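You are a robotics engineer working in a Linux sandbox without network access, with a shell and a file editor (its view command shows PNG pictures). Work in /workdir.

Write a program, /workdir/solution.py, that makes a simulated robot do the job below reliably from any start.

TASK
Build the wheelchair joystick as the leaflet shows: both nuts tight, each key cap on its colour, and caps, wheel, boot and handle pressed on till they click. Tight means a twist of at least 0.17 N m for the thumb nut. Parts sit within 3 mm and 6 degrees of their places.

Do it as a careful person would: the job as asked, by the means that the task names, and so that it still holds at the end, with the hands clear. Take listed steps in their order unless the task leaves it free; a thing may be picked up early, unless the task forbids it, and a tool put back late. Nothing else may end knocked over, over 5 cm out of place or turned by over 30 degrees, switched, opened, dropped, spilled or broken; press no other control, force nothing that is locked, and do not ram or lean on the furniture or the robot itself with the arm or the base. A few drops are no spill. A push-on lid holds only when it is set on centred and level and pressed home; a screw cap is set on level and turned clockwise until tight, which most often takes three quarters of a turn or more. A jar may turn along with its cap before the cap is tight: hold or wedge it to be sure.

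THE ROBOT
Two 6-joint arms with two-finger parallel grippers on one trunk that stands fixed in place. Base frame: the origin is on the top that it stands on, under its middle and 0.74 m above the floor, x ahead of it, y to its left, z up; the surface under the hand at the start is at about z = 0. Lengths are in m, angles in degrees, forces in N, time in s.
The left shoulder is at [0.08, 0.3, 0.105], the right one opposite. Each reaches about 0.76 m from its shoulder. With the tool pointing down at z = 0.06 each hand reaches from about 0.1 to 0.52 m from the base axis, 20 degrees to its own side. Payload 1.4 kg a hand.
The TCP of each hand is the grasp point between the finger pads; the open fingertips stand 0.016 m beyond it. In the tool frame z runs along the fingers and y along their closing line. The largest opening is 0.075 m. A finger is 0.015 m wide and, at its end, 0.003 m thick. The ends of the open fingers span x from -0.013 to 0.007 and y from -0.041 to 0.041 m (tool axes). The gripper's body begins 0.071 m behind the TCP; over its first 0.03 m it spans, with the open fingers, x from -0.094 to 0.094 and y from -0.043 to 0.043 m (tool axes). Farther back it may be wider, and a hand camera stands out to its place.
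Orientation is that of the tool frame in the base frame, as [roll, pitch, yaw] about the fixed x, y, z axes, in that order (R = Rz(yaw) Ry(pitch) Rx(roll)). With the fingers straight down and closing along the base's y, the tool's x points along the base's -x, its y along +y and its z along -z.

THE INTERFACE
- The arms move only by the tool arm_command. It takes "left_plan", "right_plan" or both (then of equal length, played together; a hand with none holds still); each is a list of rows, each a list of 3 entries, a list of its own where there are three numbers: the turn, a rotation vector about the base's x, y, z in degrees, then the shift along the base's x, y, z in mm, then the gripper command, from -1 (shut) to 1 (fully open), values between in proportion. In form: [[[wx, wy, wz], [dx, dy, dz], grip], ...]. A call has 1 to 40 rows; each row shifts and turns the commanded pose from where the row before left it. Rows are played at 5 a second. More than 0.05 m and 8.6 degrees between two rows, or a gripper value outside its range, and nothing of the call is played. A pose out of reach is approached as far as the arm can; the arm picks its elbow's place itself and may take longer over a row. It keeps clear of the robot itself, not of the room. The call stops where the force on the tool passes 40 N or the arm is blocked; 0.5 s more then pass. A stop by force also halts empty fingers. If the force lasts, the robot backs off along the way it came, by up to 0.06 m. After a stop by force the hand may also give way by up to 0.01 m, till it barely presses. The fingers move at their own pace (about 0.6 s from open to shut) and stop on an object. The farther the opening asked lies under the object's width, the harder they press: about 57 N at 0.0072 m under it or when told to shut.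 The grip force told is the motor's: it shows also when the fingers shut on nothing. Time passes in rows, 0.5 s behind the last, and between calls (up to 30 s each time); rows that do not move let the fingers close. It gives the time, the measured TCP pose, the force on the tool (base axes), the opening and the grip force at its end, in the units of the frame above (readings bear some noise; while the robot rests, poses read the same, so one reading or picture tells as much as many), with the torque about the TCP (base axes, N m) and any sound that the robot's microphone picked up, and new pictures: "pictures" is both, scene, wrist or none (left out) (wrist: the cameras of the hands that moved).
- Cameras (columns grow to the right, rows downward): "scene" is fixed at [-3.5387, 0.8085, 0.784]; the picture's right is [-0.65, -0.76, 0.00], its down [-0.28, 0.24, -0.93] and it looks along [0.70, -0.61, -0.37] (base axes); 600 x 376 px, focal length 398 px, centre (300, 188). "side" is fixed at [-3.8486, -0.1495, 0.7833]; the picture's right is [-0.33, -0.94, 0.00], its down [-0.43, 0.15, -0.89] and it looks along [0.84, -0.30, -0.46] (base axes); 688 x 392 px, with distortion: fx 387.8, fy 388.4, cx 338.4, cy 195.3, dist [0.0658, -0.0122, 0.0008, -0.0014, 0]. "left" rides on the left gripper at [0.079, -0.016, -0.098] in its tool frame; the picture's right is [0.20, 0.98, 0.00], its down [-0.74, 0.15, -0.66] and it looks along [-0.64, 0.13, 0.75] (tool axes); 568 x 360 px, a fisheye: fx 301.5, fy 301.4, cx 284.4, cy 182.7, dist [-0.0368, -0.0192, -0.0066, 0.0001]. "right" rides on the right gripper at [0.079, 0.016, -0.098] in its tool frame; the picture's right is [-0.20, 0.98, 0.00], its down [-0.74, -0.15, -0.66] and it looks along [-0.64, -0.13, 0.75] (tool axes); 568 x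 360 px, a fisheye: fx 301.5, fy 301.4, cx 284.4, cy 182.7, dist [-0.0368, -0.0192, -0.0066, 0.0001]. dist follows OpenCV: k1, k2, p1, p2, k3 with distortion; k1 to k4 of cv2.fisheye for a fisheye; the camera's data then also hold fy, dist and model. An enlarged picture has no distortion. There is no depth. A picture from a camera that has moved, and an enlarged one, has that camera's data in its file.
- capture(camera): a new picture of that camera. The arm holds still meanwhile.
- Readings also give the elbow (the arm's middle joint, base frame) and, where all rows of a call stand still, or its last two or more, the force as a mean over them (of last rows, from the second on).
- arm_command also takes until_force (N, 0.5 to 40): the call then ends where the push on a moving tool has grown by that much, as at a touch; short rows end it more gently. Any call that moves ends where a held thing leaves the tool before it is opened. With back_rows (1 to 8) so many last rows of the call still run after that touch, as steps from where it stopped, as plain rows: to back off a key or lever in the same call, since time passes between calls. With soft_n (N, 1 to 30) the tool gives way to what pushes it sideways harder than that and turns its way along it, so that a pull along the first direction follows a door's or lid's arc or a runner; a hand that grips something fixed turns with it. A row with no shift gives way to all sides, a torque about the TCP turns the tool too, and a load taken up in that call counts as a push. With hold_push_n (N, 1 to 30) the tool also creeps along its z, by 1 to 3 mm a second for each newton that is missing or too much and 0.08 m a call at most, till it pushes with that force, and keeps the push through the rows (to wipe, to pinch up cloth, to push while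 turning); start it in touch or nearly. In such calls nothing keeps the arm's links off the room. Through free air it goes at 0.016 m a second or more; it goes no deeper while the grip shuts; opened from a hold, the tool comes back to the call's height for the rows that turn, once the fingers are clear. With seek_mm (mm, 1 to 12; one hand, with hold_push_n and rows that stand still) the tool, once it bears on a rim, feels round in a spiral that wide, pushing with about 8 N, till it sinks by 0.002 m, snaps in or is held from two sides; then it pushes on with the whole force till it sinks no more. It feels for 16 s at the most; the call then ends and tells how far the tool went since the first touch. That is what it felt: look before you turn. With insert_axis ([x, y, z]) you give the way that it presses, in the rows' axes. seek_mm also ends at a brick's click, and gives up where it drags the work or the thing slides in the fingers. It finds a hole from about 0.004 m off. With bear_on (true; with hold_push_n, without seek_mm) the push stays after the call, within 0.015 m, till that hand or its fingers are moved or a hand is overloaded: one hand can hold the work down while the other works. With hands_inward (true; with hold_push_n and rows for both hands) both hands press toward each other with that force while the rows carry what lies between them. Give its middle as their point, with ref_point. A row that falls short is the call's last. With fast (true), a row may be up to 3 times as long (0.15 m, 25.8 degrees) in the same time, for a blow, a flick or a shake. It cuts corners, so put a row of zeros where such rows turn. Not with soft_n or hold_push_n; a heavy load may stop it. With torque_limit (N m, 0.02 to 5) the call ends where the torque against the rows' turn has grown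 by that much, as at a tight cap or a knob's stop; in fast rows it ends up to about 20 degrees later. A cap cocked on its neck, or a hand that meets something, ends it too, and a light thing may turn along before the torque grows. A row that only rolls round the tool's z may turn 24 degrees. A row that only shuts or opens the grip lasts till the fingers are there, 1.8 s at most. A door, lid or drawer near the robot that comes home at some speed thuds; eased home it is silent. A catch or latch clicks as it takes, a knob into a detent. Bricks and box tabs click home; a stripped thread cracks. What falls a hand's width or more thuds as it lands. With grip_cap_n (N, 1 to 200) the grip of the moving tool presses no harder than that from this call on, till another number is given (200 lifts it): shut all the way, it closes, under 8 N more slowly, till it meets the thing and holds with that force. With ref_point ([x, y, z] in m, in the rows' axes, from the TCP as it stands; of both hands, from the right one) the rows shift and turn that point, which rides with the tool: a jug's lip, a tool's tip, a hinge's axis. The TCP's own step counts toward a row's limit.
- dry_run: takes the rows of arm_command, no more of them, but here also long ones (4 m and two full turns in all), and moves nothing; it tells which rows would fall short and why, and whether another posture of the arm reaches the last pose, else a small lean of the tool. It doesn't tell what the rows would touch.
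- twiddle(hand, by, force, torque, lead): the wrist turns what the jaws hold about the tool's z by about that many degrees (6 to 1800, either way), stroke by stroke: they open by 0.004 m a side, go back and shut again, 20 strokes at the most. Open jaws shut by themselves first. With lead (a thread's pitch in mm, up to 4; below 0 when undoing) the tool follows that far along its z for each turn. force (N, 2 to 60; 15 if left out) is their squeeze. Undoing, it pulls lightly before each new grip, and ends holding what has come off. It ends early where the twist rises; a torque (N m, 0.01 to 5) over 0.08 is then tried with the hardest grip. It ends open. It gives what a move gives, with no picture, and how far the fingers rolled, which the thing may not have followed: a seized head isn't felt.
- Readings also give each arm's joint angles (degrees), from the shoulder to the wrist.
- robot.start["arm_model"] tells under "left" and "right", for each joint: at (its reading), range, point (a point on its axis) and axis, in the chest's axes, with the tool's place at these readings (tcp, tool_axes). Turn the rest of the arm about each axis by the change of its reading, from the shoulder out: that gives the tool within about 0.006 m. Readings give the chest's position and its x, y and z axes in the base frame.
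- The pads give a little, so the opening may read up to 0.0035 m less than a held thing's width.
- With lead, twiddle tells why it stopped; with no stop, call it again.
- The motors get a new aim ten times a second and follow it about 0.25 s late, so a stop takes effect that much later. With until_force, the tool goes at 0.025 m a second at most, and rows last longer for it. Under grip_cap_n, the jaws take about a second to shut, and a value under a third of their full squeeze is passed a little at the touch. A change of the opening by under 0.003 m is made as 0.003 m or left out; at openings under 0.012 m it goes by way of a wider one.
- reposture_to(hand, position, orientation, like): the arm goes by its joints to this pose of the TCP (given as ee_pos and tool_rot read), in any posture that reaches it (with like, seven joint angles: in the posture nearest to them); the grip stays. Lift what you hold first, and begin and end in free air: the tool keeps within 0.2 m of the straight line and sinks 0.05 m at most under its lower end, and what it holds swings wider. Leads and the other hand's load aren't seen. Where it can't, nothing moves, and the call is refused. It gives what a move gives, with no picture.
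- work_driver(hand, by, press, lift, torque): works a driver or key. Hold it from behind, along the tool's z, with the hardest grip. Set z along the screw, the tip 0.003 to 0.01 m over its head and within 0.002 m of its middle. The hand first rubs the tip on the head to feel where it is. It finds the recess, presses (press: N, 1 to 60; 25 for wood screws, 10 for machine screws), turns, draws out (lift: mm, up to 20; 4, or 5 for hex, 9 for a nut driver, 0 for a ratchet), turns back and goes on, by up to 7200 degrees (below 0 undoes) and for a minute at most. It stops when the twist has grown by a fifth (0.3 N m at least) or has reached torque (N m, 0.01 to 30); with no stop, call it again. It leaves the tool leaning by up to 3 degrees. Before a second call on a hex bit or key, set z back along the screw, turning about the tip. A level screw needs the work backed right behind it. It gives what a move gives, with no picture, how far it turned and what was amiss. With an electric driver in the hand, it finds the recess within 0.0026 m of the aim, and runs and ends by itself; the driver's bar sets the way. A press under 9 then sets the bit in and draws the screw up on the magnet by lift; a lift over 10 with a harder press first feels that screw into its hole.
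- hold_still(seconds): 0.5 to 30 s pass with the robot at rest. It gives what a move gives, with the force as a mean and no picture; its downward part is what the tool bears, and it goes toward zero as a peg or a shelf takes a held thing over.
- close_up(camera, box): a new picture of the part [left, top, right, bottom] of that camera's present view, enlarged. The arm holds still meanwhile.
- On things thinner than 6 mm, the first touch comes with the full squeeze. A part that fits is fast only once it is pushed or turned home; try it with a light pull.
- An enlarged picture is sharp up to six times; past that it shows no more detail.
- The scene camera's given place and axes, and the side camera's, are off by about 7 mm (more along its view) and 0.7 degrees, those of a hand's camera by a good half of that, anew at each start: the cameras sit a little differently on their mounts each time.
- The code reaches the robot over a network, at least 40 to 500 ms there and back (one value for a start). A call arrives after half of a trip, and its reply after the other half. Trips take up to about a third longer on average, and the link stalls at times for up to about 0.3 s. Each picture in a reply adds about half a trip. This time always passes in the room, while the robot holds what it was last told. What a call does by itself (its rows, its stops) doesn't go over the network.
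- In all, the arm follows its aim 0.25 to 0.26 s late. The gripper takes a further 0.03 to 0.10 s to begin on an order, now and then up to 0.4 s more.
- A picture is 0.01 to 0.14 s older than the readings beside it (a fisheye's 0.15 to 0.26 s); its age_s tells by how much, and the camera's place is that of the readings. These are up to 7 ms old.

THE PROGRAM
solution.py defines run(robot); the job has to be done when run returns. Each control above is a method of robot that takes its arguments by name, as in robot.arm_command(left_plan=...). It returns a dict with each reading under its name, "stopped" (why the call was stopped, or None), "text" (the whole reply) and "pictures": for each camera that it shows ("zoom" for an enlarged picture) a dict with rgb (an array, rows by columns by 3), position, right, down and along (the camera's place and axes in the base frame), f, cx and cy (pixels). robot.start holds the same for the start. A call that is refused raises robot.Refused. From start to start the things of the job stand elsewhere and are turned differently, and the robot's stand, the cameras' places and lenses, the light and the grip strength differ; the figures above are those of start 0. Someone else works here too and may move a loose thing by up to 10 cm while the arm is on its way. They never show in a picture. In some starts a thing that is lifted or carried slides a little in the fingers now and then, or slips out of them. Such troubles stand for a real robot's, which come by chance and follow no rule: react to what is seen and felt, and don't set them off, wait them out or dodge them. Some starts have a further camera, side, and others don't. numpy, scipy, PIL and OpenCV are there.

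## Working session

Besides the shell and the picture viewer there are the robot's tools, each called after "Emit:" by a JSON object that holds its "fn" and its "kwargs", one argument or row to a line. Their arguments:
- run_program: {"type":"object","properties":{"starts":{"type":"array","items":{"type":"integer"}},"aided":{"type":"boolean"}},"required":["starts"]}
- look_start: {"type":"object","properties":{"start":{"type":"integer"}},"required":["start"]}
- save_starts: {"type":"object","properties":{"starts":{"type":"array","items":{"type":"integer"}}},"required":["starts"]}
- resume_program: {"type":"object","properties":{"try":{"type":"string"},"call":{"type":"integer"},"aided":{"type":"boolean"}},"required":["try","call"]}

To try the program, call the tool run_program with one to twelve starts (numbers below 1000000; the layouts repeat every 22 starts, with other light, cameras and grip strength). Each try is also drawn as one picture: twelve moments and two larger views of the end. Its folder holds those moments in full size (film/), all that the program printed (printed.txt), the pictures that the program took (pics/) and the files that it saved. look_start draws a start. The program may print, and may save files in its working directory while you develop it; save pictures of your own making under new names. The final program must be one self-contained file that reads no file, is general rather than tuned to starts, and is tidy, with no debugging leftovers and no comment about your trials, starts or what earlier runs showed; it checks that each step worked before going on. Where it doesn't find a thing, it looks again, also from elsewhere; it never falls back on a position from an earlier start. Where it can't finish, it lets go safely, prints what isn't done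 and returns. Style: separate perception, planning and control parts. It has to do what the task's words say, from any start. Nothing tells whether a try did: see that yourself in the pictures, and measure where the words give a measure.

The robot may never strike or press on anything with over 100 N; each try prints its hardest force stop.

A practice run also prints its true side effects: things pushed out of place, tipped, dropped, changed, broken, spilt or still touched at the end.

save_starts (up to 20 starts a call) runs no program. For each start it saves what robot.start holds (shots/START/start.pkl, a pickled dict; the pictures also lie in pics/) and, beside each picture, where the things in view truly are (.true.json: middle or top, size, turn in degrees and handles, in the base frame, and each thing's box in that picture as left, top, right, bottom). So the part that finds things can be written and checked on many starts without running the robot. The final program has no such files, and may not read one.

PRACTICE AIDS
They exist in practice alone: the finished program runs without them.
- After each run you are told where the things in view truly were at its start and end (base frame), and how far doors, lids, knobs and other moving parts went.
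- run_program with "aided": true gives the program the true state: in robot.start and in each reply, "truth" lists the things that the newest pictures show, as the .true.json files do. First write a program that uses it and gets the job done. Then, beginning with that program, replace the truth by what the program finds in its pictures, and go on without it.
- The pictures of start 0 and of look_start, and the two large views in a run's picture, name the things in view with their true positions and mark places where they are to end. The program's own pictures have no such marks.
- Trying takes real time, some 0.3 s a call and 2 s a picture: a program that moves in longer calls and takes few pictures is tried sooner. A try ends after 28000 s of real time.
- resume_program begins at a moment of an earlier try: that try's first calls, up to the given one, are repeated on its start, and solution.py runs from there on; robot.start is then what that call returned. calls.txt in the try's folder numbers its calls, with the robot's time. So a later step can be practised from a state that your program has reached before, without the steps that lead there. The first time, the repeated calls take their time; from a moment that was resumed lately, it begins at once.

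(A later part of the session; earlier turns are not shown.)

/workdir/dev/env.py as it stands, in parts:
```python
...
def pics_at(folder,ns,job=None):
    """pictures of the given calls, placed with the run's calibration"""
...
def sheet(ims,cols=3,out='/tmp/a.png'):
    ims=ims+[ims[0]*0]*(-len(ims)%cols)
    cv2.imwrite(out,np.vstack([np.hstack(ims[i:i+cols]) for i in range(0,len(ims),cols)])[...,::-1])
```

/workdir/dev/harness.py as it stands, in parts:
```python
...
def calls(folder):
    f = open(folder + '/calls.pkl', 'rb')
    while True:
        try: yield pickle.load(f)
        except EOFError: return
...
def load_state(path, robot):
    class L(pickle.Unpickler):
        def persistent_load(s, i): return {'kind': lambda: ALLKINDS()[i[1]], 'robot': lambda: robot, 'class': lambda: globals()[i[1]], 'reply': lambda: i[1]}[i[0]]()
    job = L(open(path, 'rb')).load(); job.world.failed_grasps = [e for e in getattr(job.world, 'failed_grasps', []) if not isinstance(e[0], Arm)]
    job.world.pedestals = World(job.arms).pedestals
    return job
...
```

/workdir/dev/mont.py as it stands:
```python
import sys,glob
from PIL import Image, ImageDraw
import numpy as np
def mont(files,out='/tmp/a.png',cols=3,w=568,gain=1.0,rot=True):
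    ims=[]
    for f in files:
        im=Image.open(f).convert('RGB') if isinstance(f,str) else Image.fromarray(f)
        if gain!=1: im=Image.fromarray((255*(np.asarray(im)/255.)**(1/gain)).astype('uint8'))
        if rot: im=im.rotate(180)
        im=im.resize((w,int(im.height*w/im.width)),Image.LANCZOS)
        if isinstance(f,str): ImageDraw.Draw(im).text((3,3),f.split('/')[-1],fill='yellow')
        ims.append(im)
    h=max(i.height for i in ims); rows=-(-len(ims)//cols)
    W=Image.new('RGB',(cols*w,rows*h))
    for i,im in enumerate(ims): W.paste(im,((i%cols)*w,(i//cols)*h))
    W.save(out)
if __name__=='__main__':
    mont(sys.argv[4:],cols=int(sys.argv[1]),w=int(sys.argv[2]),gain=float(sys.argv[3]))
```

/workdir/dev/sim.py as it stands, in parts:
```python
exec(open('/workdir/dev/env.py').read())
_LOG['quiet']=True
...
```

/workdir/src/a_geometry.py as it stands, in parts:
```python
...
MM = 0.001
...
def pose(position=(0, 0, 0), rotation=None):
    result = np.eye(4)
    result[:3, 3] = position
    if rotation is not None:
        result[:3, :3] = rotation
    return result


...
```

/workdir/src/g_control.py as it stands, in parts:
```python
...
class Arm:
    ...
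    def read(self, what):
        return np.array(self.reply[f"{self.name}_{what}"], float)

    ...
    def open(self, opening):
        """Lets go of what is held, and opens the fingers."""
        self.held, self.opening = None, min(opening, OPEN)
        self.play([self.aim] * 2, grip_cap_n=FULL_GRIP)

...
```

Emit:
{"fn": "resume_program", "kwargs": {
  "try": "040_start57",
  "call": 139,
  "aided": true
}}

```text
start 57: the program crashed; ended at 2337 s after 1114 calls; force stops 0; side effects: none; picture: runs/041_start57/film.png
truly, at the start (base frame, m): joystick case middle [0.184, 0.01, 0.028], turned 1.0 degrees; stick unit middle [0.281, -0.1, 0.043], turned -95.0 degrees; circuit board middle [0.377, -0.008, 0.01], turned 17.0 degrees; joystick cover middle [0.262, 0.163, 0.01], turned 49.0 degrees; thumb nut middle [0.322, -0.237, 0.007], turned -3.0 degrees; thumb nut middle [0.436, -0.314, 0.007], turned -4.0 degrees; key cap middle [0.225, -0.148, 0.006], turned 70.0 degrees; key cap middle [0.239, -0.285, 0.006], turned 163.0 degrees; speed wheel middle [0.389, -0.099, 0.008], turned 124.0 degrees; rubber boot middle [0.363, -0.163, 0.013], turned 15.0 degrees; stick handle middle [0.256, -0.198, 0.014], turned 80.0 degrees; calculator middle [0.64, 0.4, 0.01], turned -98.0 degrees; joystick leaflet middle [0.589, -0.028, 0.133], turned -84.0 degrees; ruler middle [0.66, -0.47, 0.002], turned -82.0 degrees
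truly, at the end (base frame, m): joystick case middle [0.184, 0.01, 0.028], turned 1.0 degrees; stick unit middle [0.281, -0.1, 0.043], turned -95.0 degrees; circuit board middle [0.377, -0.008, 0.01], turned 17.0 degrees; joystick cover middle [0.262, 0.163, 0.01], turned 49.0 degrees; thumb nut middle [0.406, -0.261, 0.01], turned -3.0 degrees; thumb nut middle [0.436, -0.314, 0.007], turned -4.0 degrees; key cap middle [0.318, -0.426, 0.006], turned 32.0 degrees; key cap middle [0.225, -0.148, 0.006], turned 70.0 degrees; key cap middle [0.39, -0.35, 0.006], turned -137.0 degrees; speed wheel middle [0.284, -0.227, 0.008], turned 91.0 degrees; rubber boot middle [0.363, -0.163, 0.013], turned 15.0 degrees; stick handle middle [0.256, -0.198, 0.014], turned 80.0 degrees; joystick leaflet middle [0.589, -0.028, 0.133], turned -84.0 degrees
thumb nut [(90, 49)]
green cap [(0, 31), (0, 31), (0, 32), (0, 39), (0, 43), (0, 23), (0, 29), (0, 38)]
red cap [(0, 32), (0, 32), (0, 30), (0, 34), (0, 33), (0, 41), (0, 34), (0, 33)]
Traceback (most recent call last):
  File "solution.py", line 2556, in run
    t.lost=True; job.search(t,pics)
                 ~~~~~~~~~~^^^^^^^^
  File "solution.py", line 2007, in search
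    raise Setback(f"the {thing.kind.upright.name} is nowhere to be seen")
<run_path>.Setback: the speed wheel is nowhere to be seen

During handling of the above exception, another exception occurred:

Traceback (most recent call last):
  File "solution.py", line 2557, in run
    except Setback as s: res.append(str(s)); job.recover(look=True)
                                             ~~~~~~~~~~~^^^^^^^^^^^
  File "solution.py", line 2152, in recover
    self.search(thing, pictures)
    ~~~~~~~~~~~^^^^^^^^^^^^^^^^^
  File "solution.py", line 2007, in search
    raise Setback(f"the {thing.kind.upright.name} is nowhere to be seen")
<run_path>.Setback: the speed wheel is nowhere to be seen
```

```bash
cd /workdir; grep -nE "TAKE speed|FOUND speed|TRUTH speed|candidate speed|TOPPLED|look speed" runs/041_start57/log.txt | awk '{$1=$1};1' | cut -c1-140 | head -70; cat src/c_pictures.py
```

```text
34:[171] TOPPLED thumb nut [array([ 406., -261., 10.]), -3.0, 90]
591:[691] TAKE speed wheel [381.75 -94.69 0.04] right 30 0 43.500
594:[694] look speed wheel [ 0.01 -0.01 -2.38 -0.93 0.62 -0.06] 0.934 0.871 75.245 z -0.017
603:[700] TRUTH speed wheel [389. -98. 9.] yaw 124.000 tilt 0 moved [0. 1. 1.]
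605:[701] TRUTH speed wheel [390. -98. 8.] yaw 124.000 tilt 0 moved [ 1. 0. -1.]
608:[703] TRUTH speed wheel [388. -99. 27.] yaw 124.000 tilt 0 moved [-2. -1. 19.]
611:[705] TRUTH speed wheel [ 376. -269. 30.] yaw 105.000 tilt 1 moved [ -12. -170. 3.]
613:[706] TRUTH speed wheel [ 355. -271. 8.] yaw 104.000 tilt 0 moved [-21. -2. -22.]
628:[725] candidate speed wheel [ 350. -267.5 0. ] 0.902 0.533 208.862 -0.427
629:[725] FOUND speed wheel [ 350.84 -266.9 0. ] -15.949
631:[726] TAKE speed wheel [ 350.84 -266.9 0. ] right 30 0 43.500
634:[729] look speed wheel [ 0.03 -0.01 -2.53 -0.44 0.43 -0.02] 0.961 0.948 76.994 z -0.012
641:[735] TRUTH speed wheel [ 354. -270. 34.] yaw 104.000 tilt 0 moved [-1. 1. 26.]
644:[737] TRUTH speed wheel [ 317. -286. 30.] yaw 105.000 tilt 1 moved [-37. -16. -4.]
646:[738] TRUTH speed wheel [ 307. -282. 8.] yaw 104.000 tilt 0 moved [-10. 4. -22.]
661:[757] candidate speed wheel [ 302.5 -277.5 0. ] 0.837 0.566 193.578 -0.804
662:[757] FOUND speed wheel [ 302.66 -278.45 -0.16] 2.610
664:[758] TAKE speed wheel [ 302.66 -278.45 -0.16] right 0 0 43.500
667:[761] look speed wheel [ 0.02 -0.02 -0.05 0.36 0.02 0.15] 0.939 0.910 75.373 z -0.015
674:[766] TRUTH speed wheel [ 307. -281. 8.] yaw 104.000 tilt 0 moved [0. 1. 0.]
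677:[768] TRUTH speed wheel [ 307. -282. 32.] yaw 104.000 tilt 0 moved [ 0. -1. 24.]
680:[770] TRUTH speed wheel [ 342. -325. 31.] yaw 106.000 tilt 0 moved [ 35. -43. -1.]
682:[771] TRUTH speed wheel [ 339. -309. 8.] yaw 106.000 tilt 0 moved [ -3. 16. -23.]
697:[790] candidate speed wheel [ 332.5 -305. 0. ] 0.836 0.669 229.026 -1.426
698:[790] FOUND speed wheel [ 334.93 -305.44 -0.02] 5.899
700:[791] TAKE speed wheel [ 334.93 -305.44 -0.02] right 0 0 43.500
703:[794] look speed wheel [ 0. -0.01 3.17 0.39 0.04 0.02] 0.967 0.964 77.614 z 0.000
710:[800] TRUTH speed wheel [ 338. -309. 32.] yaw 106.000 tilt 0 moved [-1. 0. 24.]
713:[802] TRUTH speed wheel [ 339. -228. 30.] yaw 101.000 tilt 0 moved [ 1. 81. -2.]
715:[803] TRUTH speed wheel [ 338. -245. 8.] yaw 101.000 tilt 0 moved [ -1. -17. -22.]
730:[822] candidate speed wheel [ 332.5 -240. 0. ] 0.826 0.679 245.813 0.233
731:[822] FOUND speed wheel [ 332.78 -240.68 -0.11] 16.380
733:[823] TAKE speed wheel [ 332.78 -240.68 -0.11] right 0 0 43.500
736:[826] look speed wheel [ 0.02 0. -0.05 -0.09 0.23 0.14] 0.971 0.948 78.054 z 0.032
747:[833] TRUTH speed wheel [ 337. -244. 9.] yaw 100.000 tilt 1 moved [-1. 1. 1.]
749:[834] TRUTH speed wheel [ 338. -244. 8.] yaw 100.000 tilt 1 moved [ 1. 0. -1.]
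752:[836] TRUTH speed wheel [ 336. -244. 29.] yaw 100.000 tilt 1 moved [-2. 0. 21.]
755:[838] TRUTH speed wheel [ 342. -286. 29.] yaw 96.000 tilt 1 moved [ 6. -42. 0.]
757:[839] TRUTH speed wheel [ 339. -274. 8.] yaw 96.000 tilt 0 moved [ -3. 12. -21.]
772:[858] candidate speed wheel [ 332.5 -270. 0. ] 0.860 0.513 194.201 -0.574
773:[858] FOUND speed wheel [ 334.78 -270.03 0.02] -9.392
775:[859] TAKE speed wheel [ 334.78 -270.03 0.02] right 15 0 43.500
778:[862] look speed wheel [-0. -0. -0.47 0.14 0.9 -0.02] 0.940 0.900 75.162 z 0.005
783:[866] TRUTH speed wheel [ 339. -273. 8.] yaw 96.000 tilt 0 moved [0. 1. 0.]
786:[868] TRUTH speed wheel [ 338. -274. 32.] yaw 96.000 tilt 0 moved [-1. -1. 24.]
789:[870] TRUTH speed wheel [ 383. -245. 34.] yaw 88.000 tilt 1 moved [45. 29. 2.]
791:[871] TRUTH speed wheel [ 367. -245. 8.] yaw 88.000 tilt 0 moved [-16. 0. -26.]
806:[890] candidate speed wheel [ 362.5 -240. 0. ] 0.820 0.537 180.887 -0.655
807:[890] FOUND speed wheel [ 362.67 -241.1 -0.2 ] -19.921
809:[891] TAKE speed wheel [ 362.67 -241.1 -0.2 ] right 15 0 43.500
812:[894] look speed wheel [ 0.02 -0.01 0. -0.07 0.46 0.21] 0.977 0.959 78.121 z 0.012
817:[898] TRUTH speed wheel [ 367. -244. 8.] yaw 88.000 tilt 1 moved [0. 1. 0.]
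820:[900] TRUTH speed wheel [ 366. -244. 33.] yaw 89.000 tilt 1 moved [-1. 0. 25.]
823:[902] TRUTH speed wheel [ 283. -233. 29.] yaw 90.000 tilt 1 moved [-83. 11. -4.]
825:[903] TRUTH speed wheel [ 284. -227. 8.] yaw 91.000 tilt 0 moved [ 1. 6. -21.]
840:[922] candidate speed wheel [ 385. -655. 0.] 0.293 0.000 0.000 0.000
841:[922] candidate speed wheel [ 235. -657.5 0. ] 0.269 0.000 0.000 0.000
842:[922] candidate speed wheel [ 255. -715. 0.] 0.262 0.000 0.000 0.000
843:[922] candidate speed wheel [ 282.5 -712.5 0. ] 0.175 0.000 0.000 0.000
856:[940] candidate speed wheel [ 392.5 -652.5 0. ] 0.289 0.000 0.000 0.000
857:[940] candidate speed wheel [ 232.5 -657.5 0. ] 0.278 0.000 0.000 0.000
858:[940] candidate speed wheel [ 260. -720. 0.] 0.259 0.000 0.000 0.000
859:[940] candidate speed wheel [ 280. -712.5 0. ] 0.166 0.000 0.000 0.000
894:[991] candidate speed wheel [ -60. -607.5 0. ] 0.486 0.000 0.000 0.000
895:[991] candidate speed wheel [ -60. -577.5 0. ] 0.465 0.124 25.776 0.229
896:[991] candidate speed wheel [ -60. -540. 0.] 0.430 0.123 37.518 0.392
897:[991] candidate speed wheel [ -60. -525. 0.] 0.428 0.181 47.513 1.045
898:[991] candidate speed wheel [ 615. -695. 0.] 0.244 0.000 0.000 0.000
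913:[1012] candidate speed wheel [ -60. -607.5 0. ] 0.486 0.000 0.000 0.000
914:[1012] candidate speed wheel [ -60. -577.5 0. ] 0.465 0.124 25.776 0.229
# ======================================================================================================================
# Perception: pictures, and fitting a model's outline to them
# ======================================================================================================================

OPPONENT = np.array([[1, 1, 1], [4.5, -4.5, 0], [-2.25, -2.25, 4.5]], np.float32) / 3


class Picture:
    """A hand camera's picture. Its camera pose is the best known one; 'told' is the one from the motors."""

    def __init__(self, data):
        self.rgb = data["rgb"]
        self.size = np.array(self.rgb.shape[1::-1])
        self.focal = np.array([data["f"], data.get("fy", data["f"])])
        self.middle = np.array([data["cx"], data["cy"]]) - 0.5
        self.fisheye = np.r_[data["dist"][::-1], 1] if data.get("model") == "fisheye" else None
        self.told = pose(data["position"], square_up(np.array([data["right"], data["down"], data["along"]]).T))
        self.camera = self.told
        self.calibration = self.table_colour = self.told_tool = self.opening = self.load = None

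    def colours(self):
        """Brightness, redness and blueness relative to the table top."""
        return (self.rgb / self.table_colour).astype(np.float32) @ OPPONENT.T

    @property
    def tool(self):
        return self.camera @ inverse(self.calibration.mount)

    @property
    def hand(self):
        return hand_model(round(self.opening / MM)), self.tool

    @property
    def riders(self):
        """The hand, and what it holds."""
        return [self.hand] + ([(self.load[0], self.tool @ self.load[1])] if self.load else [])

    def table_top(self):
        """Which pixels show bare table, by its hue. Patches of shadow on a wall come near it, but not on average."""
        brightness, redness, blueness = cv2.split(cv2.blur(self.colours, (5, 5)))
        mask = (brightness > 0.4) & (np.abs(redness) < 0.1 * brightness)
        mask &= (blueness < 0.07 * brightness) & (blueness > -0.15 * brightness)
        patch = cv2.connectedComponents(mask.astype(np.uint8))[1]
        return mask & (np.bincount(patch.ravel(), (blueness - 0.035 * brightness).ravel()) < 0)[patch]

    def pixels(self, points):
        local = apply(inverse(self.camera), np.atleast_2d(points))
        off = np.maximum(np.hypot(local[:, 0], local[:, 1]), 1e-12)
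        angle = np.minimum(np.arctan2(off, local[:, 2]), 1.35)
        radius = np.tan(angle) if self.fisheye is None else angle * np.polyval(self.fisheye, angle ** 2)
        return local[:, :2] * (radius / off)[:, None] * self.focal + self.middle

    def local_rays(self, pixels):
        flat = (np.atleast_2d(pixels) - self.middle) / self.focal
        radius = np.maximum(np.hypot(flat[:, 0], flat[:, 1]), 1e-12)
        angle = np.arctan(radius)
        if self.fisheye is not None:
            for _ in range(8):
                angle = np.minimum(radius / np.polyval(self.fisheye, angle ** 2), 1.35)
        return np.c_[flat * (np.sin(angle) / radius)[:, None], np.cos(angle)]

    def rays(self, pixels):
        return self.local_rays(pixels) @ self.camera[:3, :3].T

    def on_level(self, pixels, height):
        """Where the pixels' rays meet a level plane."""
        rays = self.rays(pixels)
        return self.camera[:3, 3] + rays * (height - self.camera[2, 3]) / np.minimum(rays[:, 2:], -1e-3)

    def inside(self, pixels, margin=2.0):
        result = np.all((pixels > margin) & (pixels < self.size - 1 - margin), axis=1)
        if self.fisheye is not None:
            result &= np.linalg.norm((pixels - self.middle) / self.focal, axis=1) < 0.9
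        return result

    def sample(self, pixels):
        grid = np.asarray(pixels, np.float32).reshape(len(pixels), -1, 2)
        values = cv2.remap(self.colours, grid, None, cv2.INTER_LINEAR, borderMode=cv2.BORDER_REPLICATE)
        return values.reshape(*np.shape(pixels)[:-1], 3)

    def scale_at(self, point):
        """Pixels per metre at a point."""
        return self.focal[0] / np.linalg.norm(point - self.camera[:3, 3])


def first_hits(scene, eye, rays):
    """For each ray: the distance, the colour and the identity of the first piece that it meets, or of the table."""
    depth = np.full(len(rays), np.inf)
    colour = np.tile(TABLE, (len(rays), 1))
    identity = np.zeros(len(rays), np.int64)
    for pieces, frame in scene:
        local_eye, local_rays = apply(inverse(frame), eye), rays @ frame[:3, :3]
        for piece in pieces:
            reach = piece.hit(local_eye, local_rays)
            nearer = reach < depth
            depth[nearer], colour[nearer], identity[nearer] = reach[nearer], piece.colour, id(piece)
    return depth, colour, identity


def visible_outline(picture, pieces, frame, others, spacing=4.0):
    """Outline points that can be seen: place, direction, outward picture normal and expected colour step."""
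    eye = picture.camera[:3, 3]
    rows = []
    for piece in (piece for piece in pieces if piece.traced):
        starts, ends = (apply(frame, corners) for corners in piece.outline(apply(inverse(frame), eye)))
        lengths = np.linalg.norm(picture.pixels(ends) - picture.pixels(starts), axis=1)
        bounds = np.cumsum(np.minimum(lengths, 2000))
        marks = np.arange(spacing / 2, bounds[-1] if len(bounds) else 0, spacing)
        if len(marks):
            edge = np.searchsorted(bounds, marks)
            share = (bounds[edge] - marks) / np.minimum(lengths, 2000)[edge]
            rows.append((starts[edge] + share[:, None] * (ends - starts)[edge], unit(ends - starts)[edge],
                         np.tile(apply(frame, piece.centre), (len(marks), 1)),
                         np.tile(piece.colour, (len(marks), 1))))
    if not rows:
        return (np.zeros((0, 3)),) * 4
    points, directions, centres, own = (np.concatenate(column) for column in zip(*rows))
    keep = picture.inside(picture.pixels(points), 4)
    points, directions, centres, own = points[keep], directions[keep], centres[keep], own[keep]
    outward = unit(np.cross(directions, points - eye))
    outward *= np.sign(np.sum(outward * (points - centres), axis=1))[:, None]
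    reach = np.linalg.norm(points - eye, axis=1)
    margin = np.maximum(1.5 * reach / picture.focal[0], 0.5 * MM)[:, None]
    scene = [(pieces, frame)] + list(others)
    depth_in, colour_in, _ = first_hits(scene, eye, unit(points - outward * margin - eye))
    depth_out, colour_out, _ = first_hits(scene, eye, unit(points + outward * margin - eye))
    step = (colour_out - own) @ OPPONENT.T
    seen = (np.abs(colour_in - own).sum(1) < 0.2) & (np.linalg.norm(step, axis=1) > 0.17)
    seen &= (depth_in > reach - 8 * MM) & (depth_out > reach - 2.5 * margin[:, 0])
    return points[seen], directions[seen], outward[seen], step[seen]


def find_edges(picture, points, directions, outward, steps, search):
    """Looks across the outline for the expected colour step. Gives the edge's rays and which were found."""
    pixels = picture.pixels(points)
    along = unit(picture.pixels(points + directions * 1e-4) - pixels)
    normal = along[:, ::-1] * (1, -1)
    normal *= np.sign(np.sum(normal * (picture.pixels(points + outward * 1e-4) - pixels), axis=1))[:, None]
    span = max(search * picture.scale_at(points.mean(0)), 2.5)
    pitch = max(0.5, span / 30)
    offsets = np.arange(-span - 3, span + 3 + pitch, pitch)
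    lines = pixels[:, None] + normal[:, None] * offsets[:, None]
    colours = sum(picture.sample(lines + along[:, None] * side) for side in (-1.3, 0, 1.3)) / 3
    profile = np.einsum("nkc,nc->nk", colours, steps / np.sum(steps ** 2, axis=1, keepdims=True))
    blur = max(0.9, 0.13 * MM * picture.scale_at(points.mean(0)), pitch) / pitch
    slope = gaussian_filter1d(profile, blur, axis=1, order=1, mode="nearest") * blur * 2.5
    peaks = (slope[:, 1:-1] >= slope[:, :-2]) & (slope[:, 1:-1] > slope[:, 2:]) & (np.abs(offsets[1:-1]) <= span)
    merit = np.where(peaks, np.minimum(slope[:, 1:-1], 0.6) * (1 - 0.5 * (offsets[1:-1] / span) ** 2), 0)
    best, rows = merit.argmax(1) + 1, np.arange(len(points))
    before, top, after = slope[rows, best - 1], slope[rows, best], slope[rows, best + 1]
    offset = offsets[best] + pitch * np.clip((after - before) / np.maximum(4 * top - 2 * before - 2 * after, 1e-9),
                                             -0.5, 0.5)
    return picture.rays(pixels + normal * offset[:, None]), merit.max(1) > 0.11


class Fit:
    """A fitted pose, and how much of its visible outline lies on edges.

    support is that share for the whole outline, and weakest for those stretches that face the worst supported way.
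    """

    def __init__(self, frame, length=0.0, support=0.0, weakest=0.0):
        self.pose, self.length, self.support, self.weakest = frame, length, support, weakest

    @property
    def merit(self):
        """The length of outline that lies on edges, less that which does not."""
        return self.length * (2 - 1 / max(self.support, 0.01))

    def good(self, support=0.5, length=15 * MM):
        return self.support >= support and self.length >= length and self.weakest >= support / 2


def fit_outline(pictures, pieces, prior, spread, others=(), searches=(4 * MM, 2 * MM, 1 * MM, 0.6 * MM), pivot=None):
    """Moves a model from its prior pose till its outline lies on the pictures' edges.

    spread holds the prior's deviations: three turns in degrees and three shifts in millimetres. They count about the
    model's origin in the base axes, or else about the pivot in its axes.
    """
    basis = np.eye(6) if pivot is None else np.kron(np.eye(2), pivot[:3, :3].T) @ carried((pivot - prior)[:3, 3])
    stiffness = basis.T @ np.diag((np.array(spread, float) * np.repeat([DEG, MM], 3)) ** -2) @ basis
    frame, fit = prior, Fit(prior)
    ways = np.array([(np.cos(angle), np.sin(angle), 0) for angle in np.arange(0, np.pi, np.pi / 12)])
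    for search in searches:
        rows, expected, facing = [], 0.0, np.full(len(ways), 1e-9)
        for picture in pictures:
            points, directions, outward, steps = visible_outline(picture, pieces, frame, others)
            if len(points) >= 4:
                rays, found = find_edges(picture, points, directions, outward, steps, search)
                eye = picture.camera[:3, 3]
                pixel = np.linalg.norm(points - eye, axis=1) / picture.focal[0]
                expected += pixel.sum()
                facing += pixel @ (outward @ ways.T) ** 2
                rows.append(np.c_[apply(inverse(frame), points), unit(np.cross(directions, rays)),
                                  np.tile(eye, (len(points), 1)), pixel][found])
        if sum(map(len, rows)) < 4:
            return Fit(frame)
        local, normals, eyes, pixel = np.split(np.concatenate(rows), [3, 6, 9], axis=1)
        pixel = pixel[:, 0]
        noise = 0.08 * MM + 0.3 * pixel
        for width in (1.0, 0.6, 0.35, 0.25, 0.2):
            points = apply(frame, local)
            errors = np.sum((points - eyes) * normals, axis=1)
            slopes = np.c_[np.cross(points - frame[:3, 3], normals), normals]
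            share = 1 / (1 + (errors / np.maximum(search * width, 1.3 * noise)) ** 2) ** 2
            weights = share * np.minimum(4 * pixel / (4 * MM), 0.5) / noise ** 2
            information = slopes.T @ (slopes * weights[:, None])
            pull = slopes.T @ (weights * errors) + stiffness @ step_between(prior, frame)
            frame = nudge(frame, -np.linalg.solve(information + stiffness, pull))
        met = pixel * (np.abs(errors) < 0.25 * MM + 0.7 * pixel)
        fit = Fit(frame, 4 * met.sum(), met.sum() / expected, np.min(met @ (normals @ ways.T) ** 2 / facing))
    return fit
```

```bash
cd /workdir && cat > /tmp/t13.py <<'E'
exec(open('/workdir/dev/env.py').read())
d='/workdir/runs/041_start57'
job=load_state('/workdir/runs/040_start57/state_139.pkl',None); w=job.world
for t in w.things: print(t.kind.name,t.pose[:3,3]/MM)
ns=[n for n,(name,k,r) in enumerate(calls(d),139) if name=='capture' and (904<n<=922 or 153<n<=171)]
P=pics_at(d,ns,job); pickle.dump([(n,p.rgb) for n,p in P.items()],open('/tmp/p.pkl','wb'))
ims=[cv2.putText(np.ascontiguousarray((255*(p.rgb/255.)**(1/1.4)).astype('uint8')),str(n),(5,20),0,.7,(255,0,0),2) for n,p in P.items() if n>900]
sheet(ims,3)
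E
python3 /tmp/t13.py
```

```text
cover [249.6  165.85   0.08]
case [174.19  11.03  -0.18]
circuit board [367.61  -3.09  -0.14]
stick unit [273.5  -97.4    0.69]
lying handle [ 250.32 -195.02   -0.27]
rubber boot [ 356.71 -158.6     0.36]
thumb nut [ 432.05 -308.73   -0.19]
thumb nut [ 316.23 -233.52   -0.03]
speed wheel [381.75 -94.69   0.04]
green cap [ 234.3  -282.87    0.07]
yellow cap [ 218.18 -145.94   -0.03]
red cap [128.24 -77.59   0.16]Traceback (most recent call last):
  File "/tmp/t13.py", line 6, in <module>
    P=pics_at(d,ns,job); pickle.dump([(n,p.rgb) for n,p in P.items()],open('/tmp/p.pkl','wb'))
  File "<string>", line 25, in pics_at
KeyError: 'camera'
```

View /tmp/a.png

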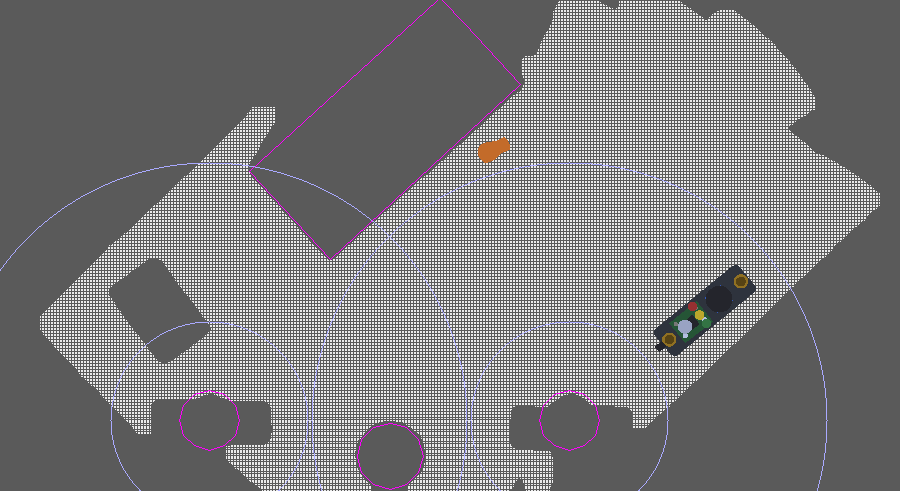

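```bash
cd /workdir; ls; ls src dev; wc -l src/*; cat dev/mk.sh; cat dev/env.py; cat /tmp/t13.py
```

```text
build.py
dev
pics
runs
shots
solution.py
src
src_bak10
src_bak11
src_bak3
src_bak4
src_bak5
src_bak6
src_bak7
src_bak8
src_bak9
start0
dev:
ba0.py
ba1.py
col.py
ed.py
env.py
fuzz.py
harness.py
lay.py
lib0.py
m0.py
m_case.py
m_fing.py
m_parts.py
m_round.py
m_round2.py
meas.py
mk.sh
mont.py
p007.py
plot.py
sh.sh
sim.py
simall.sh
st_dz.py
st_hand.py
st_j4.py
st_lag.py
st_sink.py
sv.py
t_acc.py
t_boot.py
t_cache.py
t_cal.py
t_find.py
t_grasp.py
t_h.py
t_lay.py
t_like.py
t_push.py
t_scale.py
t_slides.py
t_state.py
t_sv.py
t_tab.py
t_tune.py
txt.py
x1.py
x2.py
x3.py
x4.py
x5.py
x6.py
x7.py
x_full.py
x_survey.py
xlib.py

src:
a_geometry.py
b_arm_model.py
b_models.py
c_pictures.py
d_calibration.py
e_finding.py
e_world.py
f_planning.py
f_planning2.py
g_control.py
h_handling.py
i_job.py
   175 src/a_geometry.py
   114 src/b_arm_model.py
   206 src/b_models.py
   215 src/c_pictures.py
   180 src/d_calibration.py
   277 src/e_finding.py
   117 src/e_world.py
   215 src/f_planning.py
   152 src/f_planning2.py
   202 src/g_control.py
   301 src/h_handling.py
   276 src/i_job.py
  2430 total
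# usage: mk.sh RESUME COUNT
cd /workdir; (echo "RESUME, COUNT = ${1:-None}, ${2:-99}"; cat dev/x_full.py) > /tmp/x.py; python3 build.py /tmp/x.py
import os
os.environ['OMP_NUM_THREADS']=os.environ['OPENBLAS_NUM_THREADS']='1'
import glob,pickle,sys,time,json
for _f in sorted(glob.glob('/workdir/src/*.py')): exec(compile(open(_f).read(),_f,'exec'))
exec(open('/workdir/dev/harness.py').read())
exec(open('/workdir/dev/mont.py').read().split('if __name__')[0]); exec(open('/workdir/dev/plot.py').read())
np.set_printoptions(precision=2,suppress=True,linewidth=200)
def toolpose(r,h): return pose(r[h+'_ee_pos'],Rotation.from_euler('xyz',r[h+'_tool_rot'],degrees=True).as_matrix())
def rectify(pic,frame,xr,yr,ppm=6,grid=10,gain=1.8):
    xs=np.arange(xr[0],xr[1],1/ppm); ys=np.arange(yr[1],yr[0],-1/ppm); X,Y=np.meshgrid(xs,ys)
    uv=pic.pixels(apply(frame,np.c_[X.ravel(),Y.ravel(),0*X.ravel()]*MM)).reshape(*X.shape,2).astype('float32')
    im=cv2.remap(pic.rgb,uv,None,cv2.INTER_CUBIC); im=(255*(im/255.)**(1/gain)).astype('uint8'); o=im.copy()
    for x in np.arange(np.ceil(xr[0]/grid)*grid,xr[1],grid):
        u=int(round((x-xr[0])*ppm)); cv2.line(o,(u,0),(u,9999),(0,255,255),1); cv2.putText(im,f'{x:.0f}',(u+1,10),0,0.33,(255,255,0))
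    for y in np.arange(np.ceil(yr[0]/grid)*grid,yr[1],grid):
        u=int(round((yr[1]-y)*ppm)); cv2.line(o,(0,u),(9999,u),(0,255,255),1); cv2.putText(im,f'{y:.0f}',(0,u-1),0,0.33,(255,255,0))
    return cv2.addWeighted(im,0.75,o,0.25,0)
def states(folder): return sorted(glob.glob(folder+'/state_*.pkl'),key=lambda p:int(p.split('_')[-1][:-4]))
def state_before(folder,n): return load_state([p for p in states(folder) if int(p.split('_')[-1][:-4])<=n][-1],None)
def pics_at(folder,ns,job=None):
    """pictures of the given calls, placed with the run's calibration"""
    out={}; first=int(open(folder+'/log.txt').readline().split(']')[0][1:]); first=0 if first<5 else first
    for n,(name,k,r) in enumerate(calls(folder),first):
        if n in ns:
            job=job or state_before(folder,max(ns)); arm=getattr(job,k['camera']); p=Picture(list(r['pictures'].values())[0])
            arm.reply=dict(last); arm.reply.update(r)
            p.calibration,p.opening,p.told_tool=arm.calibration,arm.width,arm.told; arm.calibration.place(p); weigh_light(p); p.truth=r.get('truth'); out[n]=p
        if name in('arm_command','start'): last={a:b for a,b in r.items() if a!='pictures'}
        if n>=max(ns): break
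    return out
def looks(folder,pattern):
    import re
    return [int(m[1]) for l in open(folder+'/log.txt') for m in [re.match(r'\[(\d+)\]\s+'+pattern,l)] if m]

def survey_pics(folder):
    f=states(folder)[0]; job=load_state(f,None); n=int(f.split('_')[-1][:-4])
    ns=[i for i,(name,k,r) in zip(range(n+1),calls(folder)) if name=='capture']
    return job,list(pics_at(folder,ns,job).values())
SURVEYS={int(d.split('start')[1]):d for d in sorted(glob.glob('/workdir/runs/03[02]_*'))}
def survey_state(s):
    job=load_state(states(SURVEYS[s])[0],None); w=job.world
    if s==17: c=w.part(CASE); c.pose=c.pose@about('z',180)
    for t in w.things:
        if t.lost and s==5: t.pose=shift(*(w.part(BOOT).pose[:3,3]+turn((0,0,-1.09*DEG))@np.array([0.244-0.267,-0.339+0.396,0]))); t.lost=False
    return job
def draw_world(w,px=380,title=''):
    im=np.full((int(0.82*px),int(1.5*px),3),90,'uint8')
    P=lambda p:np.int32(np.c_[(0.65-np.atleast_2d(p)[:,1])*px,(0.76-np.atleast_2d(p)[:,0])*px])
    q=P(w.places[w.bare]); q=q[(q[:,0]>=0)&(q[:,0]<im.shape[1])&(q[:,1]>=0)&(q[:,1]<im.shape[0])]; im[q[:,1],q[:,0]]=235
    for pcs,f in w.fixtures:
        for pc in pcs: cv2.polylines(im,[cv2.convexHull(P(apply(f,pc.points)))],True,(255,0,255))
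    for a in w.arms:
        for r in (0.165,0.43): cv2.circle(im,tuple(P(a.linkage.base)[0]),int(r*px),(170,170,255))
    for t in w.things:
        for pc in t.kind.pieces: cv2.fillConvexPoly(im,cv2.convexHull(P(apply(t.pose,pc.points))),tuple(float(v) for v in np.clip(pc.colour*170,0,255)))
    cv2.putText(im,title,(3,18),0,0.7,(255,0,0),2)
    return im
def sheet(ims,cols=3,out='/tmp/a.png'):
    ims=ims+[ims[0]*0]*(-len(ims)%cols)
    cv2.imwrite(out,np.vstack([np.hstack(ims[i:i+cols]) for i in range(0,len(ims),cols)])[...,::-1])
exec(open('/workdir/dev/env.py').read())
d='/workdir/runs/041_start57'
job=load_state('/workdir/runs/040_start57/state_139.pkl',None); w=job.world
for t in w.things: print(t.kind.name,t.pose[:3,3]/MM)
ns=[n for n,(name,k,r) in enumerate(calls(d),139) if name=='capture' and (904<n<=922 or 153<n<=171)]
P=pics_at(d,ns,job); pickle.dump([(n,p.rgb) for n,p in P.items()],open('/tmp/p.pkl','wb'))
ims=[cv2.putText(np.ascontiguousarray((255*(p.rgb/255.)**(1/1.4)).astype('uint8')),str(n),(5,20),0,.7,(255,0,0),2) for n,p in P.items() if n>900]
sheet(ims,3)
```

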